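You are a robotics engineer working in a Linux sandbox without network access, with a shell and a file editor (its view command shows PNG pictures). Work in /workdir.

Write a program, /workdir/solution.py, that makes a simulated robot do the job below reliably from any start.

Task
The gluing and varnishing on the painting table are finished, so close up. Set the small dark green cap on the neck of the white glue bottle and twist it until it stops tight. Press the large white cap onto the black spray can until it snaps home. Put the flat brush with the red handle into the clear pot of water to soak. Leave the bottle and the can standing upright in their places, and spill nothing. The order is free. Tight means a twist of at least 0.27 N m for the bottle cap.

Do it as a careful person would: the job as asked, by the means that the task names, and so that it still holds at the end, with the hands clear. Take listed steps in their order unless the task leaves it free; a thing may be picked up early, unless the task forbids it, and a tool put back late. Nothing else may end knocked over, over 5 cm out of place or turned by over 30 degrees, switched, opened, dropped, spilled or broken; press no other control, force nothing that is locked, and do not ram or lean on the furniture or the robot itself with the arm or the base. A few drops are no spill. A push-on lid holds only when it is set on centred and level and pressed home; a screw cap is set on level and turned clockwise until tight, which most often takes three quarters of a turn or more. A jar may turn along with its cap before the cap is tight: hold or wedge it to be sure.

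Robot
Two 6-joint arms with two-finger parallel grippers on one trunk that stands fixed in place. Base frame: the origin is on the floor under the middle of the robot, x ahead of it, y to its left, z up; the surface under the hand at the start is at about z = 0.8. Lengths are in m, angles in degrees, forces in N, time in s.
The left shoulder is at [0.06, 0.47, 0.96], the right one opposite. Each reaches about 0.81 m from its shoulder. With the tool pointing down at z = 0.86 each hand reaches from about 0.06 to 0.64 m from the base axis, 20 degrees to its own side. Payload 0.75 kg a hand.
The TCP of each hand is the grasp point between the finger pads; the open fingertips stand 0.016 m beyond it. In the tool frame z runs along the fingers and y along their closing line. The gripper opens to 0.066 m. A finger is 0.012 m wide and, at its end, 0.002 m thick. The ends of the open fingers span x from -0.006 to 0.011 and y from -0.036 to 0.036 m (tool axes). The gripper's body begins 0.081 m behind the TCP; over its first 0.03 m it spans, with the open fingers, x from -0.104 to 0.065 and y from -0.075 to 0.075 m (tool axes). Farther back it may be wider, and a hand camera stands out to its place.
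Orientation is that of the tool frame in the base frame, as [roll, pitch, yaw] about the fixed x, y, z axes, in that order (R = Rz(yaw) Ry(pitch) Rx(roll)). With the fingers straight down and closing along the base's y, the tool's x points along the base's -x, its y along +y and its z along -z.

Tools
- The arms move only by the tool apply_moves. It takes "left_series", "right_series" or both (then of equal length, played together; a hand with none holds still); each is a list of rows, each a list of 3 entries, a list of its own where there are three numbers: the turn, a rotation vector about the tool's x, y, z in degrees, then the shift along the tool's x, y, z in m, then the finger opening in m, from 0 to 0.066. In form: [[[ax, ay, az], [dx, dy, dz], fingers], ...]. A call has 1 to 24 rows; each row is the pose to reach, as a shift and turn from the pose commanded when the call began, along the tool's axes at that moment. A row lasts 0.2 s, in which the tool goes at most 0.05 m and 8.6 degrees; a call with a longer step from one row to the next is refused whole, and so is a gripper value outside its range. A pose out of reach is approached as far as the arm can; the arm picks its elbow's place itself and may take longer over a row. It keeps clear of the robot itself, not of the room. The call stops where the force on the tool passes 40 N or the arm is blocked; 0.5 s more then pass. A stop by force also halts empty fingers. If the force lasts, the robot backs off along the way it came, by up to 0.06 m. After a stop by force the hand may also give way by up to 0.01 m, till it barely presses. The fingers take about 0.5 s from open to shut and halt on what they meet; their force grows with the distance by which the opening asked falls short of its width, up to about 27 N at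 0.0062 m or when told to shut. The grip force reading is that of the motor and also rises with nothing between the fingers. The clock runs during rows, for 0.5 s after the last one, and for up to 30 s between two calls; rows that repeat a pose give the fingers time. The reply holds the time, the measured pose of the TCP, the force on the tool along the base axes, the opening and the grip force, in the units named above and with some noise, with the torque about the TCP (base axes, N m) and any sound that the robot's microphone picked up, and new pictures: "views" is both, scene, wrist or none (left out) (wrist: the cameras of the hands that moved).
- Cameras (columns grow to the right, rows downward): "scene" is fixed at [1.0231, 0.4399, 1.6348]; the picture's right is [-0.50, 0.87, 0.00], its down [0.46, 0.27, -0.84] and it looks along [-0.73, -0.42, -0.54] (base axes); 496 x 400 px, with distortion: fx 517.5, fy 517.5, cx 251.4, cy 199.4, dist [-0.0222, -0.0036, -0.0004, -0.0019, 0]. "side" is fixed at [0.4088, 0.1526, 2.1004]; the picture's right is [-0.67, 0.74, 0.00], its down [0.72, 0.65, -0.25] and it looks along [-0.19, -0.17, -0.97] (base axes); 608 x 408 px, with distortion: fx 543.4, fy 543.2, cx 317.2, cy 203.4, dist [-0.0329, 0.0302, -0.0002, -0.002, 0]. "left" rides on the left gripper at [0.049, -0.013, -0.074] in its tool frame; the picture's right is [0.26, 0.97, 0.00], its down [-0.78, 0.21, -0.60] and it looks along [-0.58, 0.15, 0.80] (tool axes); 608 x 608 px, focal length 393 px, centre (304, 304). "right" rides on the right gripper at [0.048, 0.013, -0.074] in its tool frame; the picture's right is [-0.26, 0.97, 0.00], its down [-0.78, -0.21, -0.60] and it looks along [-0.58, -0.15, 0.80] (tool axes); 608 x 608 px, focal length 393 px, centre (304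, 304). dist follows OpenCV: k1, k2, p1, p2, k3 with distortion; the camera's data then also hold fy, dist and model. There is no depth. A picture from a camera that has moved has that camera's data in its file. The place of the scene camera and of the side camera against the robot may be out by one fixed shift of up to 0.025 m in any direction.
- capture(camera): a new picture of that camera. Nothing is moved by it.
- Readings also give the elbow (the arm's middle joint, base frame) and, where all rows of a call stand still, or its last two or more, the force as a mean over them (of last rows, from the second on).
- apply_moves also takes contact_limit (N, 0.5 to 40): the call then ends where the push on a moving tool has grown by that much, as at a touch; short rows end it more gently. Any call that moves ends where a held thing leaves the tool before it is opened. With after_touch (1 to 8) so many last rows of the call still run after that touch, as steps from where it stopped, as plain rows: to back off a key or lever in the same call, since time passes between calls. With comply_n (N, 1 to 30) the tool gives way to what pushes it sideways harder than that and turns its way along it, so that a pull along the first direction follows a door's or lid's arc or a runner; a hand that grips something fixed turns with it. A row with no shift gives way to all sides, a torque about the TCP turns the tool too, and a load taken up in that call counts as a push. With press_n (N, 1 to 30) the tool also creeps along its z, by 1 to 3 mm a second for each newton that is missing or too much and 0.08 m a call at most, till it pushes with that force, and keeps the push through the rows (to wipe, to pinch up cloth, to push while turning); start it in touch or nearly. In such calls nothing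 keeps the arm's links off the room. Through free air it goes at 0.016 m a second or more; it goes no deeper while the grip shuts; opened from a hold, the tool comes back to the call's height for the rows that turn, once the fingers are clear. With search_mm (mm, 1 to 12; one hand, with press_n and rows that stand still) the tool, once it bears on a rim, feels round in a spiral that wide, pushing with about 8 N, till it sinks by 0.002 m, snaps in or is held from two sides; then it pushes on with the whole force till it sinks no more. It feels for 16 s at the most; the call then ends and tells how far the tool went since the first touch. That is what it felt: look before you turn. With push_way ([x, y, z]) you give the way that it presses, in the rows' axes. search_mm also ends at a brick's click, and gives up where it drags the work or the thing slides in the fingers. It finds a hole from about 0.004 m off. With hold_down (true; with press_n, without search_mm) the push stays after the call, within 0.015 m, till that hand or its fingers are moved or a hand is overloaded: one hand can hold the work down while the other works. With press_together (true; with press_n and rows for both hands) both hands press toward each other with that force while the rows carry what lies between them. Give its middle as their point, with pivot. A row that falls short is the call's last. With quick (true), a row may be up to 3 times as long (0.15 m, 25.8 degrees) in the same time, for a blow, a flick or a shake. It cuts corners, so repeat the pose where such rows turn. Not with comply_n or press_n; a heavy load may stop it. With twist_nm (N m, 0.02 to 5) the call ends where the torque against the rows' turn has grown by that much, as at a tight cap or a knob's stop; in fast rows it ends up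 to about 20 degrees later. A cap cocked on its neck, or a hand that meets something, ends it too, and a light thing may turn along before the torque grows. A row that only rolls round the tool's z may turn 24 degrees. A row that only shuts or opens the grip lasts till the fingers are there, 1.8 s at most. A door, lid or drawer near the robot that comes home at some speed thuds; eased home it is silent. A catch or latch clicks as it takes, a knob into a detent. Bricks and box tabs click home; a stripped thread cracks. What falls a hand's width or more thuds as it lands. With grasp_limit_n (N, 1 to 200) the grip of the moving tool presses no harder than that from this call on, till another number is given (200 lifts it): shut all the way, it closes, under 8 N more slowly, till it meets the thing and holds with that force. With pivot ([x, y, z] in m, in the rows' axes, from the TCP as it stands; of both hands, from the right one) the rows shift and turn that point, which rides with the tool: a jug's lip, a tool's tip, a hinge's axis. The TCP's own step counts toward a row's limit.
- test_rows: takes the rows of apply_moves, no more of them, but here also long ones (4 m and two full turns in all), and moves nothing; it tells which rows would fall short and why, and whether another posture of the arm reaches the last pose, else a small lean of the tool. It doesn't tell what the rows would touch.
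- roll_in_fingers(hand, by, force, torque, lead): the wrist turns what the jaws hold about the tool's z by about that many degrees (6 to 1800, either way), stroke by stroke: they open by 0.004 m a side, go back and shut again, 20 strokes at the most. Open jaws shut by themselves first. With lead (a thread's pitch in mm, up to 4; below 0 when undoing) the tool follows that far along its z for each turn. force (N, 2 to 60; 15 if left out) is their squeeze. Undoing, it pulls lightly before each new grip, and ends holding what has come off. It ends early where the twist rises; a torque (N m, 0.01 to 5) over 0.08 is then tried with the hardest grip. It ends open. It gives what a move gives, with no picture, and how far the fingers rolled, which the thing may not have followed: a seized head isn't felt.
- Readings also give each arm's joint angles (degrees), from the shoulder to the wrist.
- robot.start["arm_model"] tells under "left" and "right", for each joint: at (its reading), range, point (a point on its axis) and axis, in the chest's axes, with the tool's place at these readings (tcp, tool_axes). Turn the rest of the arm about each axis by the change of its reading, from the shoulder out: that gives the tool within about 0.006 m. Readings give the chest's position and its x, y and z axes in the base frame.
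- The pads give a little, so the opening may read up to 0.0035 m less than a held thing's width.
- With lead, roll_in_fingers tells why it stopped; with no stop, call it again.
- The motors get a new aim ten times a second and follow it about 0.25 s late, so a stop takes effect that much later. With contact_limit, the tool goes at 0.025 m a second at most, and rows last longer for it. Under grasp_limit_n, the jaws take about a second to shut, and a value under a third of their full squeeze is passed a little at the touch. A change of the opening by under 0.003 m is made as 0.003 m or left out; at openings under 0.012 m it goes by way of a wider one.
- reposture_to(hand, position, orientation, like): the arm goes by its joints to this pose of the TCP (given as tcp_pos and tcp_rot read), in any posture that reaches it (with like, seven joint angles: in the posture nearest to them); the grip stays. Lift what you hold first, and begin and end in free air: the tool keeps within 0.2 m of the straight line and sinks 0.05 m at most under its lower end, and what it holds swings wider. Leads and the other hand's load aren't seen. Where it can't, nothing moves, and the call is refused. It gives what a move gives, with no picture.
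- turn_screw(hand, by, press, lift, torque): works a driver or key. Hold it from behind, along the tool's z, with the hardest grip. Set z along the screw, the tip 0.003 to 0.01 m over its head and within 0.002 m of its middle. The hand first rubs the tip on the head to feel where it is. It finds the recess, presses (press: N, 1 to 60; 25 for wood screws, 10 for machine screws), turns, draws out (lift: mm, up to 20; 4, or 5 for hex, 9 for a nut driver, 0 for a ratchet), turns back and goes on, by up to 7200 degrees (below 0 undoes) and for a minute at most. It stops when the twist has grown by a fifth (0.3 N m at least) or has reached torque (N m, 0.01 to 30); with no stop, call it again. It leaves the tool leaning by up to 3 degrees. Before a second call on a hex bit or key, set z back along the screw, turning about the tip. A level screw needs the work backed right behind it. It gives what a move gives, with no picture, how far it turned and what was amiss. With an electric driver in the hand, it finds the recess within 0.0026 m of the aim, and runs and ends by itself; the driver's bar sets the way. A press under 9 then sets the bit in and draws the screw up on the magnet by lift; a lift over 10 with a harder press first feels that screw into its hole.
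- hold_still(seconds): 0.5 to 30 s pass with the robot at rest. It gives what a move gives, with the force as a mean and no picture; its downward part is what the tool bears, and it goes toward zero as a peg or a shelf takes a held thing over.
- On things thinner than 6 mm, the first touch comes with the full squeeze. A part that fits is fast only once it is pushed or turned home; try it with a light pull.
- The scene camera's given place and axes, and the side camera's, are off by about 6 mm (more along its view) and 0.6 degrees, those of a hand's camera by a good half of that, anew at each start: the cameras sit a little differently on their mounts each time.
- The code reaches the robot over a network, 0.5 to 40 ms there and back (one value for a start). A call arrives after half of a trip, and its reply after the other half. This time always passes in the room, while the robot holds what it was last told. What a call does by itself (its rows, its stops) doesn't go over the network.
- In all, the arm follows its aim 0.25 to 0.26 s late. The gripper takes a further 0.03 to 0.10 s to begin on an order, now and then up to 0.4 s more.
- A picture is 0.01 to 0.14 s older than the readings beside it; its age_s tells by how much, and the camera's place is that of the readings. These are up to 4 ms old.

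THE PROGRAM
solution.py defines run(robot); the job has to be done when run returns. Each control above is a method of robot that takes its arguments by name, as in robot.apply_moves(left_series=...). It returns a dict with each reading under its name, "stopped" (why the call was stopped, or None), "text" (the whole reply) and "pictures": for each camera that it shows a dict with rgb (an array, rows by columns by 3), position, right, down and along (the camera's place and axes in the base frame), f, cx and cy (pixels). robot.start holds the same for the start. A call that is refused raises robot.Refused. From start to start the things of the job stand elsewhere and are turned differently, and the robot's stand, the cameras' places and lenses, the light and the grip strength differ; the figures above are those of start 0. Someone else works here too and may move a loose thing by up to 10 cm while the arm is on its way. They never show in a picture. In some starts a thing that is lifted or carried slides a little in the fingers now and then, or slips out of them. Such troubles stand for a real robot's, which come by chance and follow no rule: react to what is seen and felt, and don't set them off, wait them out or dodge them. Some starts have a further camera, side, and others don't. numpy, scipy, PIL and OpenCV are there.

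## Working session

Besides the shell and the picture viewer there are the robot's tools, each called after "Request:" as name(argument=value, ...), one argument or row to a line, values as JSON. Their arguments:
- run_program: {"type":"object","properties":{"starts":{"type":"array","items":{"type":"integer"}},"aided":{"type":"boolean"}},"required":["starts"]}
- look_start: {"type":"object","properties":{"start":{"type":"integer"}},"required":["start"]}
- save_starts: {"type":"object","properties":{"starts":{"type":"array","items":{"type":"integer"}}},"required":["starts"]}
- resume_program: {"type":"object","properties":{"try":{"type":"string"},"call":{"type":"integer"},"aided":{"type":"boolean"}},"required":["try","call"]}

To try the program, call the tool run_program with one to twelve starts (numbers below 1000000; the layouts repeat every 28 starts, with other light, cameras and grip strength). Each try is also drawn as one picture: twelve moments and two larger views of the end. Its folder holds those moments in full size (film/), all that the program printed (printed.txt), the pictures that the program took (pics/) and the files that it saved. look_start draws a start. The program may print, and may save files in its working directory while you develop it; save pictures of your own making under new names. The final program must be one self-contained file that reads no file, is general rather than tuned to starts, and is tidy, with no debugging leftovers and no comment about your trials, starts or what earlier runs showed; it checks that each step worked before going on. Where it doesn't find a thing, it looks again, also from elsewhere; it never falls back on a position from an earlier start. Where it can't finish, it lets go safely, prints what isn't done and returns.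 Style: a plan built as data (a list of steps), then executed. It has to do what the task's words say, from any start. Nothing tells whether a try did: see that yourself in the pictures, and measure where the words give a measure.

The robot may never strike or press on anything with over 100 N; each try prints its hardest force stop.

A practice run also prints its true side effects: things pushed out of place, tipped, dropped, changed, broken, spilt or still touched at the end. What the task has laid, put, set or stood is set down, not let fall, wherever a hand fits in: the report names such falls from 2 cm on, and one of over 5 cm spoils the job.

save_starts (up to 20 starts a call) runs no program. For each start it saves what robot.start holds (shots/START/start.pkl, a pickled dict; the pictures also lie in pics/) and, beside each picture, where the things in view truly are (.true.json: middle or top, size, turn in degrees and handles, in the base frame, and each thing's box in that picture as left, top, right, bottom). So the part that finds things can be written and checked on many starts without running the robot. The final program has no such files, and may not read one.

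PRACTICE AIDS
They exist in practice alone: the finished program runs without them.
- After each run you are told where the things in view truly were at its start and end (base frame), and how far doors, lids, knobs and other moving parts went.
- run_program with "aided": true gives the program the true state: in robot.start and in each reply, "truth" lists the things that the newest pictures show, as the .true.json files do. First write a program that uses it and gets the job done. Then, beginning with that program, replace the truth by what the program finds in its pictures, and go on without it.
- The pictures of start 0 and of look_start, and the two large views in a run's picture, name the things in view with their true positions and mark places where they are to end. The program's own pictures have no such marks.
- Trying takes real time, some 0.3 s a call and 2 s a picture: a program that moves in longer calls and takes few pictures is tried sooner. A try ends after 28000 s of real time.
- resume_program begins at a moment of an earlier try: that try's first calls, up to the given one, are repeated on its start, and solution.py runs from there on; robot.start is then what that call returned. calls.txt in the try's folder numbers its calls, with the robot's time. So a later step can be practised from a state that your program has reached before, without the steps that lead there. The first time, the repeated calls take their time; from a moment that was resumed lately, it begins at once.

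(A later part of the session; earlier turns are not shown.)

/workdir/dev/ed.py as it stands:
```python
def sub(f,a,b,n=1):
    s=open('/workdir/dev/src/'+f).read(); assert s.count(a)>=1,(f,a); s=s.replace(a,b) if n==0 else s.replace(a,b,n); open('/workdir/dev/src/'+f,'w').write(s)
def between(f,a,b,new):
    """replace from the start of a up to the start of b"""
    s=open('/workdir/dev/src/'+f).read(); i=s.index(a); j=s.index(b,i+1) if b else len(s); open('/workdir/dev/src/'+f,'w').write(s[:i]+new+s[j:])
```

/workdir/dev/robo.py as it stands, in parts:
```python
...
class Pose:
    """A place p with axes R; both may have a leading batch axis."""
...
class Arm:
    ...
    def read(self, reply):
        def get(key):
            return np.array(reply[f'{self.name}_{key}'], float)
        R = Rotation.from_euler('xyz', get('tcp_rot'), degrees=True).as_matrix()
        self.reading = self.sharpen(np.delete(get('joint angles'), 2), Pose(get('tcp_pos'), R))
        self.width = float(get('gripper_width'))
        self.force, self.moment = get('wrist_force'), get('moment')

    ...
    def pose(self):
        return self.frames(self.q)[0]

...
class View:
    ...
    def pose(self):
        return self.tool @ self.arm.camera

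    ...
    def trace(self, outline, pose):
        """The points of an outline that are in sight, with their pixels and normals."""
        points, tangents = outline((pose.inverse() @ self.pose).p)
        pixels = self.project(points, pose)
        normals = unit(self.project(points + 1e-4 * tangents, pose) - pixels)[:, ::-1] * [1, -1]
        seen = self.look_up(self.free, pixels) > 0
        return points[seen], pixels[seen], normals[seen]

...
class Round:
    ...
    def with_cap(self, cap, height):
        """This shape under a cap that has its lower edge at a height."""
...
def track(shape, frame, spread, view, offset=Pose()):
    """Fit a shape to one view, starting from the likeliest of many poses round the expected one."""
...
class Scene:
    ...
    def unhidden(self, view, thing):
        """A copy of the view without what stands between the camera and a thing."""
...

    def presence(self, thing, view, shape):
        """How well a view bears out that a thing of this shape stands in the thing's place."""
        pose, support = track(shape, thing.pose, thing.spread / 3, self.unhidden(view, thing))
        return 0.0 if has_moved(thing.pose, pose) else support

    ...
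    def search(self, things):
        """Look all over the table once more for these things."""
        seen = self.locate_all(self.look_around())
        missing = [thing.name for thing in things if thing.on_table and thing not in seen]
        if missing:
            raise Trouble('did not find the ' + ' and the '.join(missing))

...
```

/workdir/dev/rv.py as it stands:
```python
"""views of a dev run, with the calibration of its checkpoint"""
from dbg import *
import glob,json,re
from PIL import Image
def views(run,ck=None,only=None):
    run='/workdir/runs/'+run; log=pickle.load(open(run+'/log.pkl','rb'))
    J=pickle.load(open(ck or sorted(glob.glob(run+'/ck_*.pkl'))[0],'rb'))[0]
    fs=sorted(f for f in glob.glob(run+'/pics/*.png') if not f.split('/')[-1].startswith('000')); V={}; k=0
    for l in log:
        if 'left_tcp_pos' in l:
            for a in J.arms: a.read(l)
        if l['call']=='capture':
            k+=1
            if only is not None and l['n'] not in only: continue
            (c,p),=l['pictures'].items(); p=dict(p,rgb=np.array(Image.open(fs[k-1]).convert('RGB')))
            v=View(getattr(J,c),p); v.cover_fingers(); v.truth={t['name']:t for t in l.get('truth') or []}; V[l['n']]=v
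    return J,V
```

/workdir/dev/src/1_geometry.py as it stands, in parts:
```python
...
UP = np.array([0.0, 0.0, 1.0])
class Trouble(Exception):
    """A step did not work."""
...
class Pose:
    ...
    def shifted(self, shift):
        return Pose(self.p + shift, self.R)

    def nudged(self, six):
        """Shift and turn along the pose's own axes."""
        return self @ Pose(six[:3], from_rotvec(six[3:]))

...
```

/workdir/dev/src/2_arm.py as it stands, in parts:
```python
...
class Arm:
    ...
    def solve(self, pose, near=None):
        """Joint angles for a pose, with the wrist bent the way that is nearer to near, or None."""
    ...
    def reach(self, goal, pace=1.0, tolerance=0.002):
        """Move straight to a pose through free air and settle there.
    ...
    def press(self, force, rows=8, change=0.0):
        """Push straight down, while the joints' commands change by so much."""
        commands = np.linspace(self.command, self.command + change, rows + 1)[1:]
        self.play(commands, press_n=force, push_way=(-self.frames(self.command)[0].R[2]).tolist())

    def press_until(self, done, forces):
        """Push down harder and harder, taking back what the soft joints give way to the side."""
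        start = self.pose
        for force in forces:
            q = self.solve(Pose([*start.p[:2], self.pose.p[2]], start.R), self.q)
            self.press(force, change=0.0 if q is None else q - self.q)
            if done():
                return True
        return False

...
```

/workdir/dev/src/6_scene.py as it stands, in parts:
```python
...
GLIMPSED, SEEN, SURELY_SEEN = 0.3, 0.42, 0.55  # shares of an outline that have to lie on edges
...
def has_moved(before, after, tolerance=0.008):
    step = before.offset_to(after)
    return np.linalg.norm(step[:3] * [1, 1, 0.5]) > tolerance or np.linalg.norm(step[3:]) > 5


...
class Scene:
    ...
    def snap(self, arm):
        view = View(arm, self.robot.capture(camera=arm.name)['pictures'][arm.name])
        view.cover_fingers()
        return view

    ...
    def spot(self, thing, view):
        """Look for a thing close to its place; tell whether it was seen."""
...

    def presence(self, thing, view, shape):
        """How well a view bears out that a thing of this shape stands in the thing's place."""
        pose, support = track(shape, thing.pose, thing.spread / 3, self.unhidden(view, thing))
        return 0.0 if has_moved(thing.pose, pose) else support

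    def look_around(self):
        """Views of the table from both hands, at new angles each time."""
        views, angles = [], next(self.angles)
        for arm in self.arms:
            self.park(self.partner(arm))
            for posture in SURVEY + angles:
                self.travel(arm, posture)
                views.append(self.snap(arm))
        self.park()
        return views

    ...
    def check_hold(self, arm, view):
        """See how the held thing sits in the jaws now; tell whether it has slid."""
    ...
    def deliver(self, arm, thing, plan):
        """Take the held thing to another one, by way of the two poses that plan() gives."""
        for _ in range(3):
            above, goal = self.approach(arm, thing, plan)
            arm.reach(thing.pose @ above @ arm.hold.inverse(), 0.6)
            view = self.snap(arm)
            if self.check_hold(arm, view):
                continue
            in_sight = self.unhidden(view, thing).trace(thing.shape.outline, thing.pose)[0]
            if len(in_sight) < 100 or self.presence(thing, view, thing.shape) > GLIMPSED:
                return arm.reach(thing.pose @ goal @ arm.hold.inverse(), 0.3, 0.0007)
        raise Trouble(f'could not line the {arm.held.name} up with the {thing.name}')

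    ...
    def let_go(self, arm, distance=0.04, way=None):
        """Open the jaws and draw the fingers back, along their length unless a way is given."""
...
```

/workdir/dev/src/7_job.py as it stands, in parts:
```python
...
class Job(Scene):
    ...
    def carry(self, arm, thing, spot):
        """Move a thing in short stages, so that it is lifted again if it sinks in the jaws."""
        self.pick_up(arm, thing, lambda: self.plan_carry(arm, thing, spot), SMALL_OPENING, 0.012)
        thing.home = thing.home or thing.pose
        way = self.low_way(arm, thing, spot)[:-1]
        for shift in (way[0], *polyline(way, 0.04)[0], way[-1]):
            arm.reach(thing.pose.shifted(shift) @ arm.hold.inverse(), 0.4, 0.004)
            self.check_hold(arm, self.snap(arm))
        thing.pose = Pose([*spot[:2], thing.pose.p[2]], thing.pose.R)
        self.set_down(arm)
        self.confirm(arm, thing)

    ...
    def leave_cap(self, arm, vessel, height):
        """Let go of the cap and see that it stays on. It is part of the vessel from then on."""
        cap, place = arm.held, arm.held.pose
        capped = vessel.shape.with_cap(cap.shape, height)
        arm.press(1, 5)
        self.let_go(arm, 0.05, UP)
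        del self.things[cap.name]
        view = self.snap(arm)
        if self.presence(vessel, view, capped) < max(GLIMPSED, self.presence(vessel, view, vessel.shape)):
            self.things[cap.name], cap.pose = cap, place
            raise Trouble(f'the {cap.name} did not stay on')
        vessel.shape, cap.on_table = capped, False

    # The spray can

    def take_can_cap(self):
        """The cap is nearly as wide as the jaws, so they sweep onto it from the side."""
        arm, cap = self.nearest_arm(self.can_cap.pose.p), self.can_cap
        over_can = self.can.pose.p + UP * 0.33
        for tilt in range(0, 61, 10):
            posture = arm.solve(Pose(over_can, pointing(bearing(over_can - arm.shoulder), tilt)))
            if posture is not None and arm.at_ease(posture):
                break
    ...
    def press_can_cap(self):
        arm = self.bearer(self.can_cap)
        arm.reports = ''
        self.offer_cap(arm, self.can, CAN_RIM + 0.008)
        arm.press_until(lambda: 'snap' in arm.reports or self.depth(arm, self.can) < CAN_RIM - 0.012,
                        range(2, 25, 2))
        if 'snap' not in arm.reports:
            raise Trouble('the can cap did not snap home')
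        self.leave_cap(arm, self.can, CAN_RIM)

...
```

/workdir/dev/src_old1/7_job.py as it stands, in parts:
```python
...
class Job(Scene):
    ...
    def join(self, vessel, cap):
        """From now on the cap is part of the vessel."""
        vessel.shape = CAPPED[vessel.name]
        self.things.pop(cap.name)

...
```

```bash
cd /workdir/runs; python - <<'E'
import glob,re,numpy as np
for d in sorted(glob.glob('03[0-6]_*')):
    try: L=open(d+'/dev.txt').read().split('\n')
    except: continue
    on=False
    for l in L:
        if '===== press_can_cap' in l: on=True; P=[]; hold=None; snap=False; can=None;R=None; continue
        if on and '=====' in l:
            on=False
            if P:
                z=[round((p[1][2]-hold[2]/1e3-can[2])*1e3,1) for p in P if p[0]!=1]
                xy=[np.round((p[1][:2]-R[:2])*1e3,1).tolist() for p in P if p[0]!=1]
                print(d[:14].ljust(14),'SNAP' if snap else 'fail',max(p[0] for p in P),'hold',hold,'tilt',tilt,'off',off,'z',z[:8],'xy0',xy[0],'xyN',xy[-1])
        if not on: continue
        if 'heard: snap' in l: snap=True
        m=re.search(r'hold can cap .* p (\[.*?\]) change.*truth \((\[.*?\]), \S+, (\S+)\)',l)
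        if m: hold=eval(m[1]); ct=np.array(eval(m[2])); tilt=m[3]; off=can is not None and np.round((ct[:2]-cant)*1e3).tolist()
        m=re.search(r'locate can 1 True .* p (\[.*?\]) moved.*err (\[.*?\])',l)
        if m: can=np.array(eval(m[1])); cant=can[:2]-np.array(eval(m[2]))/1e3
        m=re.search(r'reach \S+ (\[.*?\])',l)
        if m and not P: R=np.array(eval(m[1]))
        m=re.search(r'press \((\d+),.*?\) p (\[.*?\])',l)
        if m: P.append((int(m[1]),np.array(eval(m[2]))))
E
```

```text
033_start64    SNAP 6 hold [16.4, 0.0, 39.5] tilt 1 off [2.0, 0.0] z [np.float64(194.2), np.float64(193.2), np.float64(192.6)] xy0 [-1.0, -0.6] xyN [-0.5, -0.6]
033_start66    SNAP 4 hold [18.1, -0.1, 41.9] tilt 2 off [3.0, 0.0] z [np.float64(193.3), np.float64(191.4)] xy0 [0.8, 0.8] xyN [0.6, 1.3]
033_start67    SNAP 8 hold [0.3, -0.2, 41.1] tilt 1 off [-2.0, 1.0] z [np.float64(192.6), np.float64(191.4), np.float64(191.2), np.float64(190.5)] xy0 [-0.3, -0.2] xyN [-0.8, -0.2]
033_start69    SNAP 6 hold [-0.4, 0.5, 42.3] tilt 0 off [1.0, 0.0] z [np.float64(190.2), np.float64(190.0), np.float64(188.7)] xy0 [0.9, 0.6] xyN [-0.4, 0.7]
033_start70    SNAP 8 hold [8.2, 0.3, 42.8] tilt 1 off [1.0, 1.0] z [np.float64(193.5), np.float64(190.7), np.float64(190.8), np.float64(190.7)] xy0 [1.9, 1.7] xyN [0.3, 0.1]
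033_start74    SNAP 6 hold [4.2, 0.6, 45.0] tilt 2 off [3.0, -0.0] z [np.float64(190.5), np.float64(189.9), np.float64(188.7)] xy0 [0.1, 0.4] xyN [-2.1, -0.7]
033_start77    SNAP 6 hold [16.0, -0.0, 38.7] tilt 1 off [1.0, 2.0] z [np.float64(194.3), np.float64(193.7), np.float64(193.2)] xy0 [-0.1, -0.8] xyN [-1.6, -0.7]
033_start78    SNAP 6 hold [7.2, 0.4, 41.5] tilt 1 off [1.0, 2.0] z [np.float64(191.3), np.float64(191.1), np.float64(190.1)] xy0 [0.3, 0.6] xyN [-0.3, 0.3]
033_start80    fail 24 hold [13.4, -0.2, 42.0] tilt 4 off [7.0, 4.0] z [np.float64(188.8), np.float64(188.5), np.float64(188.0), np.float64(188.0), np.float64(187.9), np.float64(188.0), np.float64(187.7), np.float64(187.5)] xy0 [2.5, 3.5] xyN [0.8, 0.3]
033_start80    SNAP 4 hold [24.6, 0.1, 36.2] tilt 0 off [2.0, 3.0] z [np.float64(197.3), np.float64(196.2)] xy0 [0.3, -0.2] xyN [0.1, -0.2]
033_start82    SNAP 6 hold [26.0, -0.0, 36.5] tilt 0 off [2.0, 2.0] z [np.float64(198.9), np.float64(198.7), np.float64(197.8)] xy0 [0.9, 0.7] xyN [0.1, 0.3]
034_start100   SNAP 6 hold [2.9, 0.2, 41.9] tilt 1 off [-2.0, 1.0] z [np.float64(191.3), np.float64(190.7), np.float64(190.0)] xy0 [-1.0, -0.8] xyN [-0.9, 0.8]
034_start101   SNAP 6 hold [-0.1, 0.6, 40.1] tilt 1 off [1.0, 1.0] z [np.float64(191.5), np.float64(190.1), np.float64(189.5)] xy0 [1.3, 1.4] xyN [-0.5, -0.6]
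034_start84    SNAP 6 hold [7.2, 0.2, 40.0] tilt 1 off [2.0, 1.0] z [np.float64(193.3), np.float64(192.2), np.float64(191.1)] xy0 [0.0, -0.2] xyN [0.0, -0.5]
034_start85    SNAP 6 hold [10.2, -0.1, 40.4] tilt 1 off [1.0, 0.0] z [np.float64(191.9), np.float64(191.6), np.float64(190.2)] xy0 [-0.3, -0.8] xyN [0.1, -0.2]
034_start86    SNAP 8 hold [-1.5, -0.0, 43.6] tilt 1 off [0.0, 2.0] z [np.float64(190.3), np.float64(190.2), np.float64(189.6), np.float64(188.6)] xy0 [-0.5, -0.8] xyN [-0.6, -1.1]
034_start87    SNAP 6 hold [8.4, 0.2, 40.0] tilt 1 off [0.0, 0.0] z [np.float64(192.2), np.float64(191.4), np.float64(190.6)] xy0 [-0.2, -0.5] xyN [-0.2, -1.1]
034_start88    SNAP 6 hold [8.5, -0.2, 42.7] tilt 1 off [1.0, 0.0] z [np.float64(191.4), np.float64(191.1), np.float64(190.3)] xy0 [-0.4, -0.5] xyN [-0.8, -0.8]
034_start90    SNAP 8 hold [-3.9, 0.1, 39.0] tilt 1 off [-1.0, -1.0] z [np.float64(190.3), np.float64(189.9), np.float64(189.2), np.float64(188.2)] xy0 [0.4, 0.4] xyN [0.9, 0.0]
034_start91    SNAP 8 hold [-3.8, 0.4, 41.3] tilt 0 off [1.0, -1.0] z [np.float64(191.0), np.float64(190.8), np.float64(190.9), np.float64(189.5)] xy0 [-0.3, -0.1] xyN [-0.2, -0.2]
034_start93    SNAP 8 hold [16.5, 0.6, 39.2] tilt 1 off [4.0, 1.0] z [np.float64(194.6), np.float64(194.2), np.float64(194.0), np.float64(192.7)] xy0 [-0.4, -0.3] xyN [0.1, 0.1]
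034_start96    SNAP 8 hold [3.7, -0.1, 42.4] tilt 1 off [-1.0, -1.0] z [np.float64(191.0), np.float64(190.7), np.float64(190.4), np.float64(189.9)] xy0 [1.0, 1.1] xyN [0.4, 0.6]
036_start101   SNAP 8 hold [0.7, 0.2, 41.9] tilt 2 off [1.0, 1.0] z [np.float64(188.7), np.float64(188.5), np.float64(188.3), np.float64(188.2)] xy0 [1.0, 2.1] xyN [-0.7, -1.5]
036_start104   SNAP 4 hold [5.8, -0.0, 41.8] tilt 0 off [0.0, 0.0] z [np.float64(192.2), np.float64(190.8)] xy0 [-0.6, -0.8] xyN [-1.3, -0.6]
036_start107   SNAP 6 hold [7.9, -0.3, 40.1] tilt 0 off [1.0, 0.0] z [np.float64(191.9), np.float64(192.0), np.float64(190.7)] xy0 [-0.6, -0.4] xyN [-0.8, -0.8]
036_start109   SNAP 8 hold [11.1, -0.1, 45.5] tilt 3 off [-1.0, -3.0] z [np.float64(193.7), np.float64(193.4), np.float64(192.3), np.float64(191.8)] xy0 [0.1, 0.8] xyN [-0.1, -0.6]
036_start111   SNAP 8 hold [11.0, -0.1, 40.9] tilt 1 off [2.0, 0.0] z [np.float64(193.3), np.float64(192.2), np.float64(191.8), np.float64(191.0)] xy0 [-0.3, 0.0] xyN [-0.4, 0.1]
036_start113   SNAP 6 hold [8.3, -0.1, 40.5] tilt 1 off [3.0, -1.0] z [np.float64(191.6), np.float64(191.2), np.float64(190.4)] xy0 [-0.8, 0.4] xyN [-0.6, 0.3]
036_start114   SNAP 6 hold [-2.1, -0.5, 43.5] tilt 1 off [1.0, 3.0] z [np.float64(189.8), np.float64(189.6), np.float64(188.5)] xy0 [0.5, -0.2] xyN [-0.2, -0.7]
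036_start117   fail 16 hold [2.3, 0.2, 42.6] tilt 1 off [1.0, 1.0] z [np.float64(192.2), np.float64(189.3), np.float64(188.4), np.float64(186.2), np.float64(183.8), np.float64(178.6), np.float64(177.3), np.float64(174.2)] xy0 [2.9, 2.7] xyN [0.3, 0.4]
036_start117   fail 16 hold [0.9, -0.5, 38.6] tilt 1 off [1.0, 1.0] z [np.float64(190.2), np.float64(188.2), np.float64(188.0), np.float64(185.1), np.float64(183.1), np.float64(178.1), np.float64(177.3), np.float64(175.6)] xy0 [1.3, 2.1] xyN [0.6, 0.8]
036_start117   SNAP 10 hold [12.6, 0.3, 43.0] tilt 1 off [0.0, 3.0] z [np.float64(189.0), np.float64(188.5), np.float64(188.5), np.float64(188.5), np.float64(188.3)] xy0 [0.1, 0.7] xyN [-0.3, -0.3]
036_start47    fail 24 hold [19.7, -0.3, 41.0] tilt 0 off [2.0, 0.0] z [np.float64(194.0), np.float64(192.2), np.float64(192.0), np.float64(191.9), np.float64(191.8), np.float64(191.8), np.float64(191.6), np.float64(191.5)] xy0 [0.7, 0.3] xyN [1.1, 0.8]
036_start47    SNAP 6 hold [2.3, -0.2, 43.2] tilt 0 off [0.0, 1.0] z [np.float64(190.6), np.float64(190.5), np.float64(189.5)] xy0 [0.9, 0.2] xyN [0.2, -0.1]
036_start61    SNAP 6 hold [2.7, -0.3, 40.6] tilt 1 off [0.0, -1.0] z [np.float64(190.7), np.float64(190.6), np.float64(189.2)] xy0 [0.3, 0.4] xyN [0.5, 1.0]
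036_start64    SNAP 6 hold [17.0, -0.1, 39.7] tilt 1 off [0.0, 2.0] z [np.float64(194.5), np.float64(194.5), np.float64(193.1)] xy0 [-0.9, -0.6] xyN [-0.3, -0.7]
036_start99    SNAP 4 hold [11.8, -0.0, 39.7] tilt 0 off [1.0, 1.0] z [np.float64(192.9), np.float64(191.6)] xy0 [0.9, 1.1] xyN [-0.5, 0.6]
```

```bash
cd /workdir/runs; for d in 03[0-6]_*; do n=$(grep -a -m3 -n "left the tool\|does not sit" $d/dev.txt 2>/dev/null | grep '!!!!!' | cut -d: -f1); for k in $n; do echo "== $d"; sed -n "$((k-4)),$((k+1))p" $d/dev.txt | cut -c1-175; done; done | head -120
```

```text
== 033_start66
158 jaws left 0.0 -> 0.0235 at [0.4562, 0.197, 0.9621]
160 reach left [0.4562, 0.197, 0.9741] calls 2 err [-1.0, 0.2, 0.1] [0.1, 0.1, -0.1] q [35.0, 25.0, 70.0, 0.0, 84.0, -30.0]
161 hold bottle sup 0.83 p [2.2, -0.2, 171.1] change [-0.6, -0.0, 12.5] [-0.0, -0.3, -0.0] w 0.0245 truth ([0.459, 0.2, 0.878], 26.0, 0)
162    >> apply_moves ['stopped in row 1 (left hand): the held thing left the tool; the commanded pose is now the measured one']
162 !!!!! Trouble('stopped in row 1 (left hand): the held thing left the tool; the commanded pose is now the measured one')
162 ===== make_safe 328.0
== 033_start82
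118 jaws left 0.0 -> 0.0235 at [0.3655, 0.2408, 0.9612]
120 reach left [0.3655, 0.2408, 0.9732] calls 2 err [0.2, -0.2, 1.0] [-0.1, 0.2, 0.0] q [37.0, 6.0, 99.0, -0.0, 75.0, -0.0]
121 hold bottle sup 0.78 p [3.6, -0.7, 160.9] change [-1.0, -0.8, 1.1] [0.3, -0.4, -0.0] w 0.0235 truth ([0.36, 0.246, 0.889], -67.0, 0)
122    >> apply_moves ['stopped in row 5 (left hand): the held thing left the tool; the commanded pose is now the measured one']
122 !!!!! Trouble('stopped in row 5 (left hand): the held thing left the tool; the commanded pose is now the measured one')
122 ===== make_safe 238.5
== 036_start107
108 reach right [0.3249, -0.1682, 0.8433] calls 6 err [-0.1, -0.3, -0.2] [0.0, -0.3, 0.3] q [34.0, 20.0, 113.0, 40.0, 52.0, -111.0]
112 reach right [0.3249, -0.1682, 0.8183] calls 4 err [0.3, -0.2, -1.5] [0.0, -0.1, 0.3] q [34.0, 24.0, 113.0, 42.0, 49.0, -115.0]
113 jaws right 0.0 -> 0.0152 at [0.3239, -0.17, 0.8194]
114    >> apply_moves ['stopped in row 6 (right hand): the held thing left the tool; the commanded pose is now the measured one']
114 !!!!! Trouble('stopped in row 6 (right hand): the held thing left the tool; the commanded pose is now the measured one')
114 ===== make_safe 197.8
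== 036_start109
293 reach left [0.2808, 0.173, 0.8572] calls 2 err [0.3, 0.4, 0.8] [-0.2, 0.1, -0.1] q [54.0, 9.0, 121.0, -2.0, 40.0, 8.0]
294 hold brush sup 0.78 p [-58.3, -0.6, 25.9] change [1.8, 1.0, -1.2] [-0.4, 1.2, -0.0] w 0.0154 truth ([0.319, 0.127, 0.844], -48.0, 1)
294 ===== dip_brush 648.6
295    >> apply_moves ['stopped in row 9 (left hand): the held thing left the tool; the commanded pose is now the measured one']
295 !!!!! Trouble('stopped in row 9 (left hand): the held thing left the tool; the commanded pose is now the measured one')
295 brush fit 0.7835 [0.3226, 0.1273, 0.8412] ([0.314, 0.15, 0.805], -43.0, 0)
== 036_start64
127 reach left [0.3003, 0.0442, 0.8568] calls 3 err [-0.3, 0.4, -2.7] [-0.3, -0.1, -0.1] q [61.0, 33.0, 80.0, -0.0, 66.0, -46.0]
128 hold brush sup 0.79 p [-44.8, -0.0, 23.0] change [3.9, -0.4, 8.2] [-0.1, 12.0, -0.8] w 0.0156 truth ([0.287, -0.001, 0.838], -107.0, 11)
128 ===== dip_brush 265.9
129    >> apply_moves ['stopped in row 6 (left hand): the held thing left the tool; the commanded pose is now the measured one']
129 !!!!! Trouble('stopped in row 6 (left hand): the held thing left the tool; the commanded pose is now the measured one')
129 brush fit 0.79 [0.2867, -0.0006, 0.8365] ([0.291, 0.009, 0.805], -107.0, 0)
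```

View /workdir/runs/036_start64/film.png

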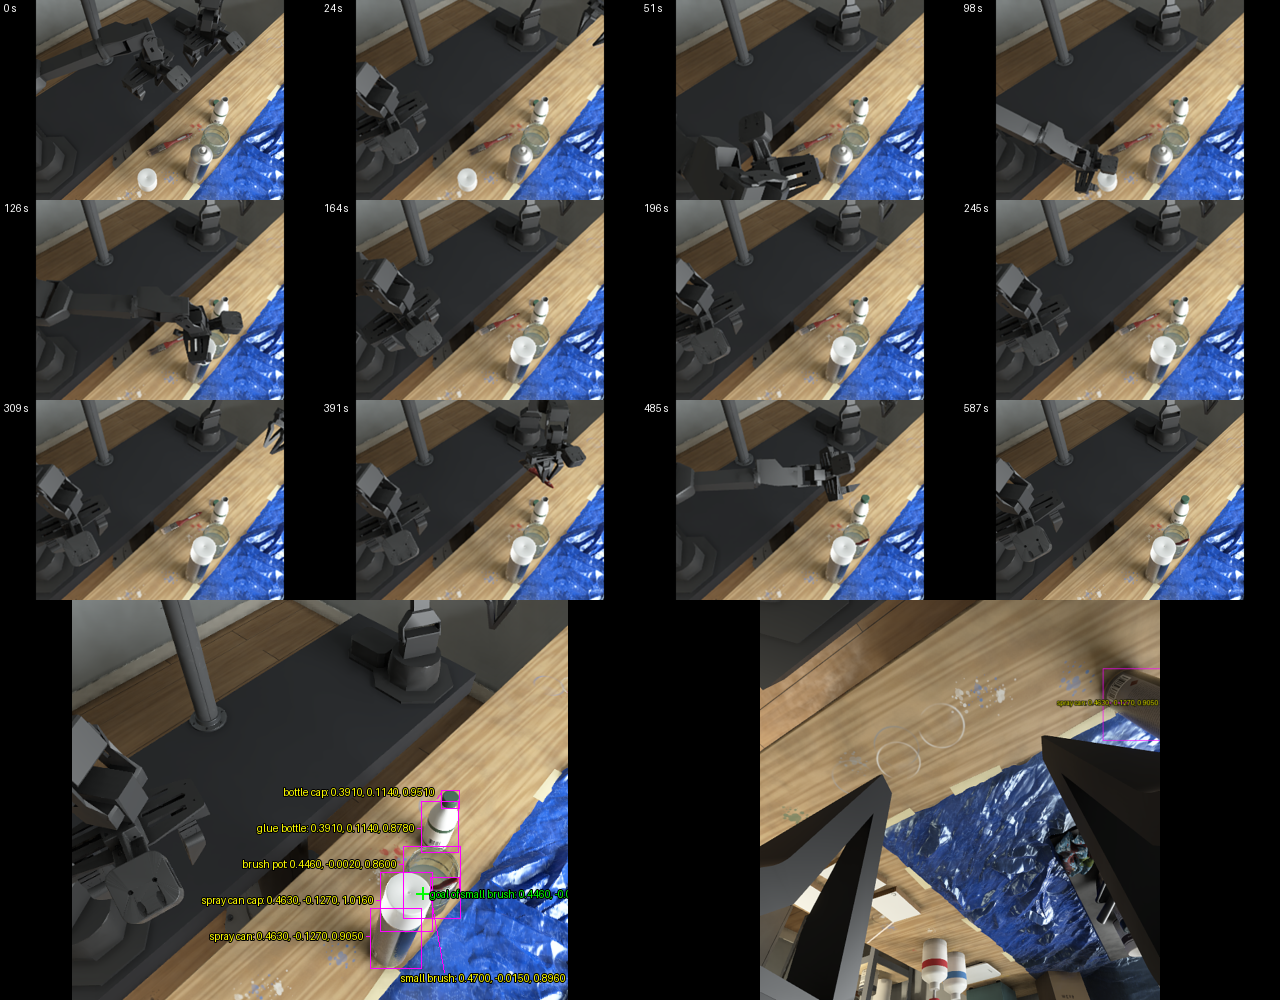

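```bash
cd /workdir/dev; cp -r src src_old5; cat > t13.py <<'E'
from rv import *
import sys
for d in sorted(glob.glob('/workdir/runs/03[46]_*')):
    run=d.split('/')[-1]; L=open(d+'/dev.txt').read().split('\n')
    ev=[(int(l.split()[0]),'can' if 'presence can' in l else 'bottle',l) for l in L if 'presence' in l and 'capped' in l]
    cks=sorted(glob.glob(d+'/ck_*.pkl'))
    for n,name,l in ev:
        ck=[c for c in cks if int(c[-7:-4])<n][-1]
        try: J,V=views(run,ck,only={n,n-1,n+1})
        except Exception as e: print(run,repr(e)); continue
        v=V[min(V,key=lambda k:abs(k-n))]; t=J.things[name]
        m=[re.search(r' p (\[.*?\])',k) for k in L if k.strip().split(' ')[0].isdigit() and int(k.split()[0])<n and 'locate %s 1 True'%name in k][-1]
        t.pose=Pose(eval(m[1])); cap=J.things.pop(name+' cap')
        for a in J.arms: a.held=None
        capped=SHAPES[name].with_cap(cap.shape,CAN_RIM if name=='can' else CAP_SEAT)
        u=J.unhidden(v,t); o=[]
        for k in (1/3,1):
            for s in (capped,SHAPES[name]):
                p,sup=track(s,t.pose,t.spread*k,u); o.append('%.2f %s'%(sup,np.round((p.p-t.pose.p)*1e3).astype(int)))
        print(run,n,name,' | '.join(o),flush=True)
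E
export OMP_NUM_THREADS=1; timeout 550 python t13.py
```

```text
034_start100 66 can 0.64 [0 0 1] | 0.37 [-1  1  0] | 0.64 [0 0 1] | 0.38 [-1  1  0]
034_start100 162 bottle 0.82 [0 0 0] | 0.63 [0 0 0] | 0.78 [ 0  0 -1] | 0.63 [0 0 0]
034_start101 64 can 0.65 [0 0 1] | 0.36 [1 1 0] | 0.65 [0 0 1] | 0.39 [0 1 1]
034_start101 506 bottle 0.83 [0 1 0] | 0.55 [0 1 0] | 0.82 [ 0  1 -1] | 0.55 [0 1 0]
034_start84 63 can 0.62 [ 0 -1  1] | 0.30 [ 1 -1  0] | 0.72 [ 0 -1  2] | 0.32 [ 0 -1  4]
034_start84 159 bottle 0.85 [ 0 -1  0] | 0.61 [ 0 -1  0] | 0.86 [ 0 -1 -1] | 0.61 [ 0 -1  0]
034_start85 61 can 0.73 [0 0 0] | 0.26 [0 1 0] | 0.75 [0 0 0] | 0.25 [0 0 1]
034_start85 290 bottle 0.90 [-1  1  0] | 0.66 [-1  1  0] | 0.90 [-1  1  0] | 0.68 [-1  1 -1]
034_start86 69 can 0.69 [0 0 1] | 0.39 [2 0 0] | 0.73 [ 0 -1  1] | 0.40 [1 0 2]
034_start86 211 bottle 0.76 [0 0 0] | 0.66 [0 0 0] | 0.81 [ 0  0 -1] | 0.64 [ 0  0 -1]
034_start87 62 can 0.66 [ 0 -1  1] | 0.34 [0 0 0] | 0.66 [ 0 -1  1] | 0.33 [0 0 3]
034_start87 208 bottle 0.88 [ 0 -1 -1] | 0.61 [ 1 -1  0] | 0.91 [ 1 -1 -2] | 0.64 [ 1 -1 -2]
034_start88 65 can 0.73 [0 0 1] | 0.28 [-1  0  0] | 0.74 [-1  0  1] | 0.30 [-1  0  2]
034_start88 142 bottle 0.75 [-1  0  0] | 0.66 [-1  0  0] | 0.74 [-1  0  0] | 0.67 [-1  0  0]
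034_start90 63 can 0.61 [0 0 0] | 0.31 [0 0 0] | 0.63 [0 0 0] | 0.38 [0 0 2]
034_start90 200 bottle 0.71 [-3  3  0] | 0.61 [-4  2  0] | 0.71 [-3  3  0] | 0.63 [-4  2 -1]
034_start91 61 can 0.80 [-3 -3  1] | 0.38 [-3 -3  0] | 0.79 [-3 -3  1] | 0.38 [-3 -3 -1]
034_start91 181 bottle 0.87 [-3  6  0] | 0.60 [-3  6  0] | 0.88 [-3  6  0] | 0.63 [-3  6 -1]
034_start93 69 can 0.66 [0 0 1] | 0.26 [ 5 -1  0] | 0.80 [0 0 2] | 0.25 [15 -1  2]
034_start93 210 bottle 0.71 [ 1 -1  0] | 0.65 [ 0 -1  0] | 0.75 [ 1 -1 -2] | 0.66 [ 0 -1 -1]
034_start96 65 can 0.63 [1 1 1] | 0.28 [1 1 0] | 0.52 [0 0 1] | 0.29 [1 1 2]
034_start96 165 bottle 0.82 [-1  1  0] | 0.67 [-1  1  0] | 0.84 [ 0  1 -1] | 0.66 [-1  1  0]
036_start101 68 can 0.57 [0 0 1] | 0.38 [1 1 0] | 0.56 [0 0 1] | 0.38 [2 1 2]
036_start101 199 bottle 0.80 [-2 -1  0] | 0.60 [-1 -1  0] | 0.89 [-1 -1 -2] | 0.58 [-1 -1  0]
036_start104 66 can 0.71 [-1  1  1] | 0.32 [0 1 0] | 0.74 [-1  1  1] | 0.32 [-1  1  2]
036_start104 177 bottle 0.83 [1 0 0] | 0.63 [1 0 0] | 0.84 [ 1  0 -1] | 0.62 [0 0 0]
036_start107 63 can 0.62 [0 0 1] | 0.28 [0 0 0] | 0.62 [0 0 1] | 0.31 [0 0 1]
036_start107 237 bottle 0.79 [0 0 0] | 0.67 [0 0 0] | 0.81 [0 1 0] | 0.67 [0 0 0]
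036_start109 67 can 0.76 [-7  7  1] | 0.31 [-7 10  0] | 0.76 [-7  7  1] | 0.23 [26 18  1]
036_start109 438 bottle 0.84 [ 0 -1  0] | 0.61 [ 0 -1  0] | 0.82 [ 0 -1  1] | 0.62 [ 0 -1 -1]
036_start111 70 can 0.66 [0 1 1] | 0.25 [4 0 0] | 0.69 [-1  1  1] | 0.28 [1 1 4]
036_start111 256 bottle 0.77 [0 0 0] | 0.62 [0 1 0] | 0.84 [ 0  0 -2] | 0.63 [ 0  1 -1]
036_start113 66 can 0.79 [0 0 1] | 0.33 [0 1 0] | 0.80 [0 0 1] | 0.31 [0 1 1]
036_start113 188 bottle 0.89 [ 1 -1  0] | 0.62 [ 1 -1  0] | 0.88 [ 1 -1 -1] | 0.65 [ 1 -1 -1]
036_start114 64 can 0.67 [ 0 -1  1] | 0.40 [1 0 0] | 0.67 [ 0 -1  1] | 0.40 [2 0 4]
036_start114 177 bottle 0.77 [0 0 0] | 0.64 [0 0 0] | 0.78 [ 0 -1 -1] | 0.66 [ 0  0 -1]
036_start117 252 can 0.77 [ 1 -1  0] | 0.21 [3 4 0] | 0.76 [ 1 -1  0] | 0.32 [5 9 0]
036_start117 403 bottle 0.79 [ 1 -1  0] | 0.65 [1 0 0] | 0.77 [ 1 -1 -1] | 0.70 [ 1  0 -1]
036_start47 157 can 0.58 [0 0 1] | 0.33 [1 0 0] | 0.60 [0 0 2] | 0.37 [2 0 0]
036_start47 269 bottle 0.74 [ 0 -1  0] | 0.57 [0 0 0] | 0.73 [ 0 -1  0] | 0.63 [ 0  0 -1]
036_start61 62 can 0.46 [0 1 1] | 0.38 [2 2 0] | 0.52 [0 1 1] | 0.37 [2 2 0]
036_start61 216 bottle 0.78 [-1  0  0] | 0.59 [-1  0  0] | 0.81 [-1 -1 -1] | 0.65 [-1  0 -1]
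036_start64 65 can 0.67 [0 0 0] | 0.22 [ 3 -1  0] | 0.69 [0 0 1] | 0.24 [ 2 -1  1]
036_start64 235 bottle 0.74 [0 0 0] | 0.67 [0 0 0] | 0.72 [0 0 0] | 0.67 [0 0 0]
036_start99 60 can 0.73 [0 0 1] | 0.21 [-1  1  0] | 0.75 [-1  0  1] | 0.24 [-1  1  1]
036_start99 188 bottle 0.85 [ 0 -1  0] | 0.60 [0 0 0] | 0.86 [ 0 -1  0] | 0.65 [ 0  0 -1]
```

```bash
cd /workdir/dev; cat > t14.py <<'E'
from rv import *
import sys
for d in sorted(glob.glob('/workdir/runs/03[46]_*')):
    run=d.split('/')[-1]; L=open(d+'/dev.txt').read().split('\n')
    ev=[(int(l.split()[0]),'can' if 'presence can' in l else 'bottle',l) for l in L if 'presence' in l and 'capped' in l]
    cks=sorted(glob.glob(d+'/ck_*.pkl'))
    for n,name,l in ev:
        ck=[c for c in cks if int(c[-7:-4])<n][-1]
        k=[k for k in L if k.strip().split(' ')[0].isdigit() and int(k.split()[0])<n and 'locate %s 1 True'%name in k][-1]; n0=int(k.split()[0])
        J,V=views(run,ck,only={n,n0})
        t=J.things[name]; t.pose=Pose(eval(re.search(r' p (\[.*?\])',k)[1])); H=CAN_RIM if name=='can' else CAP_SEAT
        cap=SHAPES[name+' cap']; o=[]
        for m in (n0,n):
            if m==n:
                J.things.pop(name+' cap')
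                for a in J.arms: a.held=None
            u=J.unhidden(V[m],t)
            for k in (1/3,1):
                p,sup=track(cap,t.pose,t.spread*k,u,Pose(UP*H)); o.append('%.2f %s'%(sup,np.round((p.p-t.pose.p-UP*H)*1e3).astype(int)))
        print(run,n,name,' | '.join(o),flush=True)
E
export OMP_NUM_THREADS=1; timeout 550 python t14.py
```

```text
034_start100 66 can 0.49 [0 1 0] | 0.55 [ 0  1 -1] | 0.87 [0 0 1] | 0.87 [0 0 1]
034_start100 162 bottle 0.18 [ 5 -3  0] | 0.37 [-8 12  0] | 0.64 [1 0 0] | 0.78 [ 1  0 -2]
034_start101 64 can 0.35 [0 0 0] | 0.36 [11 16  0] | 0.80 [0 0 1] | 0.82 [0 0 1]
034_start101 506 bottle 0.20 [ 4 -4  0] | 0.43 [-10  15   0] | 0.88 [0 1 0] | 0.86 [ 0  1 -1]
034_start84 63 can 0.00 [0 0 0] | 0.00 [0 0 0] | 0.75 [ 0 -1  1] | 0.79 [ 0 -1  2]
034_start84 159 bottle 0.20 [ 2 -4  0] | 0.57 [-20   2   0] | 0.74 [-1 -1  0] | 0.82 [ 0 -1 -1]
034_start85 61 can 0.33 [ 0 -1  0] | 0.27 [ 2 -3 -1] | 0.81 [0 0 0] | 0.81 [0 0 0]
034_start85 290 bottle 0.24 [-1 -4  0] | 0.56 [-21   0   0] | 0.83 [-1  1  0] | 0.85 [-1  1 -1]
034_start86 69 can 0.42 [4 1 0] | 0.43 [ 4  1 -1] | 0.83 [ 0 -1  1] | 0.84 [ 0 -1  1]
034_start86 211 bottle 0.25 [3 1 0] | 0.38 [-5 13  0] | 0.61 [ 0 -1  0] | 0.80 [ 0 -1 -3]
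034_start87 62 can 0.52 [0 0 0] | 0.58 [ 0  1 -1] | 0.77 [ 0 -1  1] | 0.79 [ 0 -1  1]
034_start87 208 bottle 0.34 [ 6 -2  0] | 0.35 [ 7 -2  0] | 0.77 [ 0 -1  0] | 0.82 [ 1 -1 -1]
034_start88 65 can 0.37 [0 0 0] | 0.37 [0 0 0] | 0.82 [-1  0  1] | 0.84 [-1  0  1]
034_start88 142 bottle 0.29 [ 1 -7  0] | 0.40 [-8 25  0] | 0.73 [0 0 0] | 0.86 [ 0 -1 -2]
034_start90 63 can 0.34 [ 3 -3  0] | 0.35 [ 4 -3 -1] | 0.84 [0 0 0] | 0.84 [0 0 0]
034_start90 200 bottle 0.24 [ 4 -2  0] | 0.22 [-10   8   0] | 0.78 [-3  3  0] | 0.84 [-2  3 -2]
034_start91 61 can 0.40 [0 0 0] | 0.45 [ 0 -1 -1] | 0.80 [-3 -3  1] | 0.80 [-3 -3  1]
034_start91 181 bottle 0.23 [2 1 0] | 0.51 [-11  21   0] | 0.86 [-2  6  0] | 0.88 [-2  6  0]
034_start93 69 can 0.36 [-2  1  0] | 0.37 [-1  1 -1] | 0.70 [0 0 1] | 0.81 [0 0 2]
034_start93 210 bottle 0.23 [-4  0  0] | 0.45 [-7 23  0] | 0.64 [1 0 0] | 0.79 [ 1 -1 -3]
034_start96 65 can 0.35 [0 0 0] | 0.40 [ 0  0 -1] | 0.57 [0 0 1] | 0.60 [0 0 2]
034_start96 165 bottle 0.27 [2 2 0] | 0.28 [6 7 0] | 0.63 [-1  1  0] | 0.77 [ 0  1 -2]
036_start101 68 can 0.39 [0 0 0] | 0.38 [ 1  0 -1] | 0.77 [0 0 1] | 0.77 [0 0 1]
036_start101 199 bottle 0.27 [3 1 0] | 0.46 [-11  13   0] | 0.81 [-2 -1  0] | 0.89 [-2 -1 -1]
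036_start104 66 can 0.40 [-1 -1  0] | 0.41 [-1 -1  0] | 0.82 [-1  1  1] | 0.85 [-1  1  1]
036_start104 177 bottle 0.22 [3 1 0] | 0.40 [-7 13  1] | 0.68 [0 0 0] | 0.82 [ 1  0 -2]
036_start107 63 can 0.34 [0 0 0] | 0.34 [ 1 -1 -1] | 0.85 [0 0 1] | 0.87 [0 0 1]
036_start107 237 bottle 0.22 [-4  1  0] | 0.51 [-9 23  0] | 0.83 [1 1 0] | 0.82 [1 1 0]
036_start109 67 can 0.42 [0 4 0] | 0.44 [ 1  0 -1] | 0.80 [-7  7  1] | 0.82 [-7  7  1]
036_start109 438 bottle 0.20 [ 0 -4  0] | 0.59 [-19   0   0] | 0.79 [ 0 -1  0] | 0.79 [ 0 -1  0]
036_start111 70 can 0.42 [-1  1  0] | 0.40 [-2  1  0] | 0.74 [-1  1  1] | 0.76 [-1  1  1]
036_start111 256 bottle 0.20 [ 4 -2  0] | 0.25 [-10  12   0] | 0.70 [-1  0  0] | 0.84 [ 0  0 -2]
036_start113 66 can 0.50 [-1  1  0] | 0.48 [0 0 1] | 0.84 [0 0 0] | 0.86 [0 0 1]
036_start113 188 bottle 0.22 [3 1 0] | 0.40 [-5 15  0] | 0.84 [ 0 -1  0] | 0.95 [ 1 -1 -2]
036_start114 64 can 0.38 [0 0 0] | 0.38 [ 0  1 -1] | 0.81 [ 0 -1  1] | 0.83 [ 0 -1  1]
036_start114 177 bottle 0.21 [ 3 -1  0] | 0.39 [-4 14  0] | 0.58 [ 0 -1  0] | 0.85 [ 0 -1 -3]
036_start117 252 can 0.30 [0 0 0] | 0.33 [  4 -15  -1] | 0.77 [ 1 -1  0] | 0.78 [ 1 -1  0]
036_start117 403 bottle 0.21 [ 3 -2  0] | 0.35 [-2 12  1] | 0.65 [ 0 -1  0] | 0.79 [ 1 -1 -2]
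036_start47 157 can 0.35 [0 0 0] | 0.40 [ 0  1 -1] | 0.64 [0 0 1] | 0.74 [0 0 2]
036_start47 269 bottle 0.38 [-3 -3  0] | 0.38 [-3 -3  0] | 0.76 [ 0 -2  0] | 0.82 [ 0 -2 -1]
036_start61 62 can 0.30 [4 0 0] | 0.36 [-20  -7  -1] | 0.73 [0 0 1] | 0.76 [0 0 2]
036_start61 216 bottle 0.27 [3 0 0] | 0.43 [-11  11   0] | 0.75 [-1 -1  0] | 0.82 [-1 -1 -2]
036_start64 65 can 0.41 [0 0 0] | 0.46 [ 0  1 -2] | 0.72 [0 0 0] | 0.75 [0 0 0]
036_start64 235 bottle 0.26 [ 5 -3  0] | 0.41 [-9 12  0] | 0.77 [0 0 0] | 0.89 [ 1 -1 -2]
036_start99 60 can 0.30 [-2  1  0] | 0.34 [-1  1 -2] | 0.79 [0 0 1] | 0.80 [-1  0  1]
036_start99 188 bottle 0.20 [ 0 -2  0] | 0.30 [-9  8  0] | 0.74 [ 0 -1  0] | 0.81 [ 0 -1 -2]
```

```bash
cd /workdir/dev; cat > p40.py <<'E'
from ed import *
f='src/7_job.py'
between(f,'''        cap, place = arm.held, arm.held.pose
''','''    # The spray can
''','''        cap, place = arm.held, arm.held.pose
        arm.press(1, 5)
        self.let_go(arm, 0.05, UP)
        del self.things[cap.name]
        view = self.unhidden(self.snap(arm), vessel)
        pose, capped = track(cap.shape, vessel.pose, vessel.spread, view, Pose(height * UP))
        _, bare = track(vessel.shape, vessel.pose, vessel.spread, view)
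        if capped < min(SURELY_SEEN, bare):
            self.things[cap.name], cap.pose = cap, place
            raise Trouble(f'the {cap.name} did not stay on')
        vessel.pose = vessel.pose.over(pose.p)
        vessel.shape, cap.on_table = vessel.shape.with_cap(cap.shape, height), False

''')
sub(f,'range(2, 25, 2))','range(2, 17, 2))')
sub(f,'thing.pose = Pose([*spot[:2], thing.pose.p[2]], thing.pose.R)','thing.pose = thing.pose.over(spot)')
sub('src/1_geometry.py','''    def nudged(self, six):''','''    def over(self, point):
        """The same pose, shifted level until it is straight over or under a point."""
        return self.shifted((point - self.p) * [1, 1, 0])

    def nudged(self, six):''')
sub('src/2_arm.py','self.solve(Pose([*start.p[:2], self.pose.p[2]], start.R), self.q)','self.solve(Pose(self.pose.p, start.R).over(start.p), self.q)')
f='src/6_scene.py'
between(f,'''    def presence(self''','''    def look_around(self)''','''    def seems_gone(self, thing, view):
        """Whether a view shows a thing's place well enough, but not the thing."""
        view = self.unhidden(view, thing)
        if len(view.trace(thing.shape.outline, thing.pose)[0]) < 100:
            return False
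        pose, support = track(thing.shape, thing.pose, thing.spread / 3, view)
        return support <= GLIMPSED or has_moved(thing.pose, pose)

''')
between(f,'''            if self.check_hold(arm, view):
''','''                return arm.reach(thing.pose @ goal''','''            if not self.check_hold(arm, view) and not self.seems_gone(thing, view):
''')
E
cat ed.py; python p40.py; diff -r src_old5 src
```

```text
def sub(f,a,b,n=1):
    s=open('/workdir/dev/src/'+f).read(); assert s.count(a)>=1,(f,a); s=s.replace(a,b) if n==0 else s.replace(a,b,n); open('/workdir/dev/src/'+f,'w').write(s)
def between(f,a,b,new):
    """replace from the start of a up to the start of b"""
    s=open('/workdir/dev/src/'+f).read(); i=s.index(a); j=s.index(b,i+1) if b else len(s); open('/workdir/dev/src/'+f,'w').write(s[:i]+new+s[j:])Traceback (most recent call last):
  File "/workdir/dev/p40.py", line 3, in <module>
    between(f,'''        cap, place = arm.held, arm.held.pose
    ~~~~~~~^^^^^^^^^^^^^^^^^^^^^^^^^^^^^^^^^^^^^^^^^^^^^^^^^^
    ''','''    # The spray can
    ^^^^^^^^^^^^^^^^^^^^^^^^^^
    ...<12 lines>...
    
    
    ''')
    ^^^^
  File "/workdir/dev/ed.py", line 5, in between
    s=open('/workdir/dev/src/'+f).read(); i=s.index(a); j=s.index(b,i+1) if b else len(s); open('/workdir/dev/src/'+f,'w').write(s[:i]+new+s[j:])
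      ~~~~^^^^^^^^^^^^^^^^^^^^^^^
FileNotFoundError: [Errno 2] No such file or directory: '/workdir/dev/src/src/7_job.py'
```

```bash
cd /workdir/dev; sed -i "s#'src/#'#g" p40.py; python p40.py; diff -r src_old5 src; awk 'length>105{print FILENAME": "FNR": "length}' src/*.py
```

```text
diff -r src_old5/1_geometry.py src/1_geometry.py
92a93,96
>     def over(self, point):
>         """The same pose, shifted level until it is straight over or under a point."""
>         return self.shifted((point - self.p) * [1, 1, 0])
> 
diff -r src_old5/2_arm.py src/2_arm.py
267c267
<             q = self.solve(Pose([*start.p[:2], self.pose.p[2]], start.R), self.q)
---
>             q = self.solve(Pose(self.pose.p, start.R).over(start.p), self.q)
diff -r src_old5/6_scene.py src/6_scene.py
134,137c134,140
<     def presence(self, thing, view, shape):
<         """How well a view bears out that a thing of this shape stands in the thing's place."""
<         pose, support = track(shape, thing.pose, thing.spread / 3, self.unhidden(view, thing))
<         return 0.0 if has_moved(thing.pose, pose) else support
---
>     def seems_gone(self, thing, view):
>         """Whether a view shows a thing's place well enough, but not the thing."""
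>         view = self.unhidden(view, thing)
>         if len(view.trace(thing.shape.outline, thing.pose)[0]) < 100:
>             return False
>         pose, support = track(thing.shape, thing.pose, thing.spread / 3, view)
>         return support <= GLIMPSED or has_moved(thing.pose, pose)
256,259c259
<             if self.check_hold(arm, view):
<                 continue
<             in_sight = self.unhidden(view, thing).trace(thing.shape.outline, thing.pose)[0]
<             if len(in_sight) < 100 or self.presence(thing, view, thing.shape) > GLIMPSED:
---
>             if not self.check_hold(arm, view) and not self.seems_gone(thing, view):
diff -r src_old5/7_job.py src/7_job.py
104c104
<         thing.pose = Pose([*spot[:2], thing.pose.p[2]], thing.pose.R)
---
>         thing.pose = thing.pose.over(spot)
154d153
<         capped = vessel.shape.with_cap(cap.shape, height)
158,159c157,160
<         view = self.snap(arm)
<         if self.presence(vessel, view, capped) < max(GLIMPSED, self.presence(vessel, view, vessel.shape)):
---
>         view = self.unhidden(self.snap(arm), vessel)
>         pose, capped = track(cap.shape, vessel.pose, vessel.spread, view, Pose(height * UP))
>         _, bare = track(vessel.shape, vessel.pose, vessel.spread, view)
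>         if capped < min(SURELY_SEEN, bare):
162c163,164
<         vessel.shape, cap.on_table = capped, False
---
>         vessel.pose = vessel.pose.over(pose.p)
>         vessel.shape, cap.on_table = vessel.shape.with_cap(cap.shape, height), False
190c192
<                         range(2, 25, 2))
---
>                         range(2, 17, 2))
src/2_arm.py: 357: 111
src/5_things.py: 86: 106
src/5_things.py: 169: 107
src/7_job.py: 305: 106
src/8_plan.py: 22: 109
```

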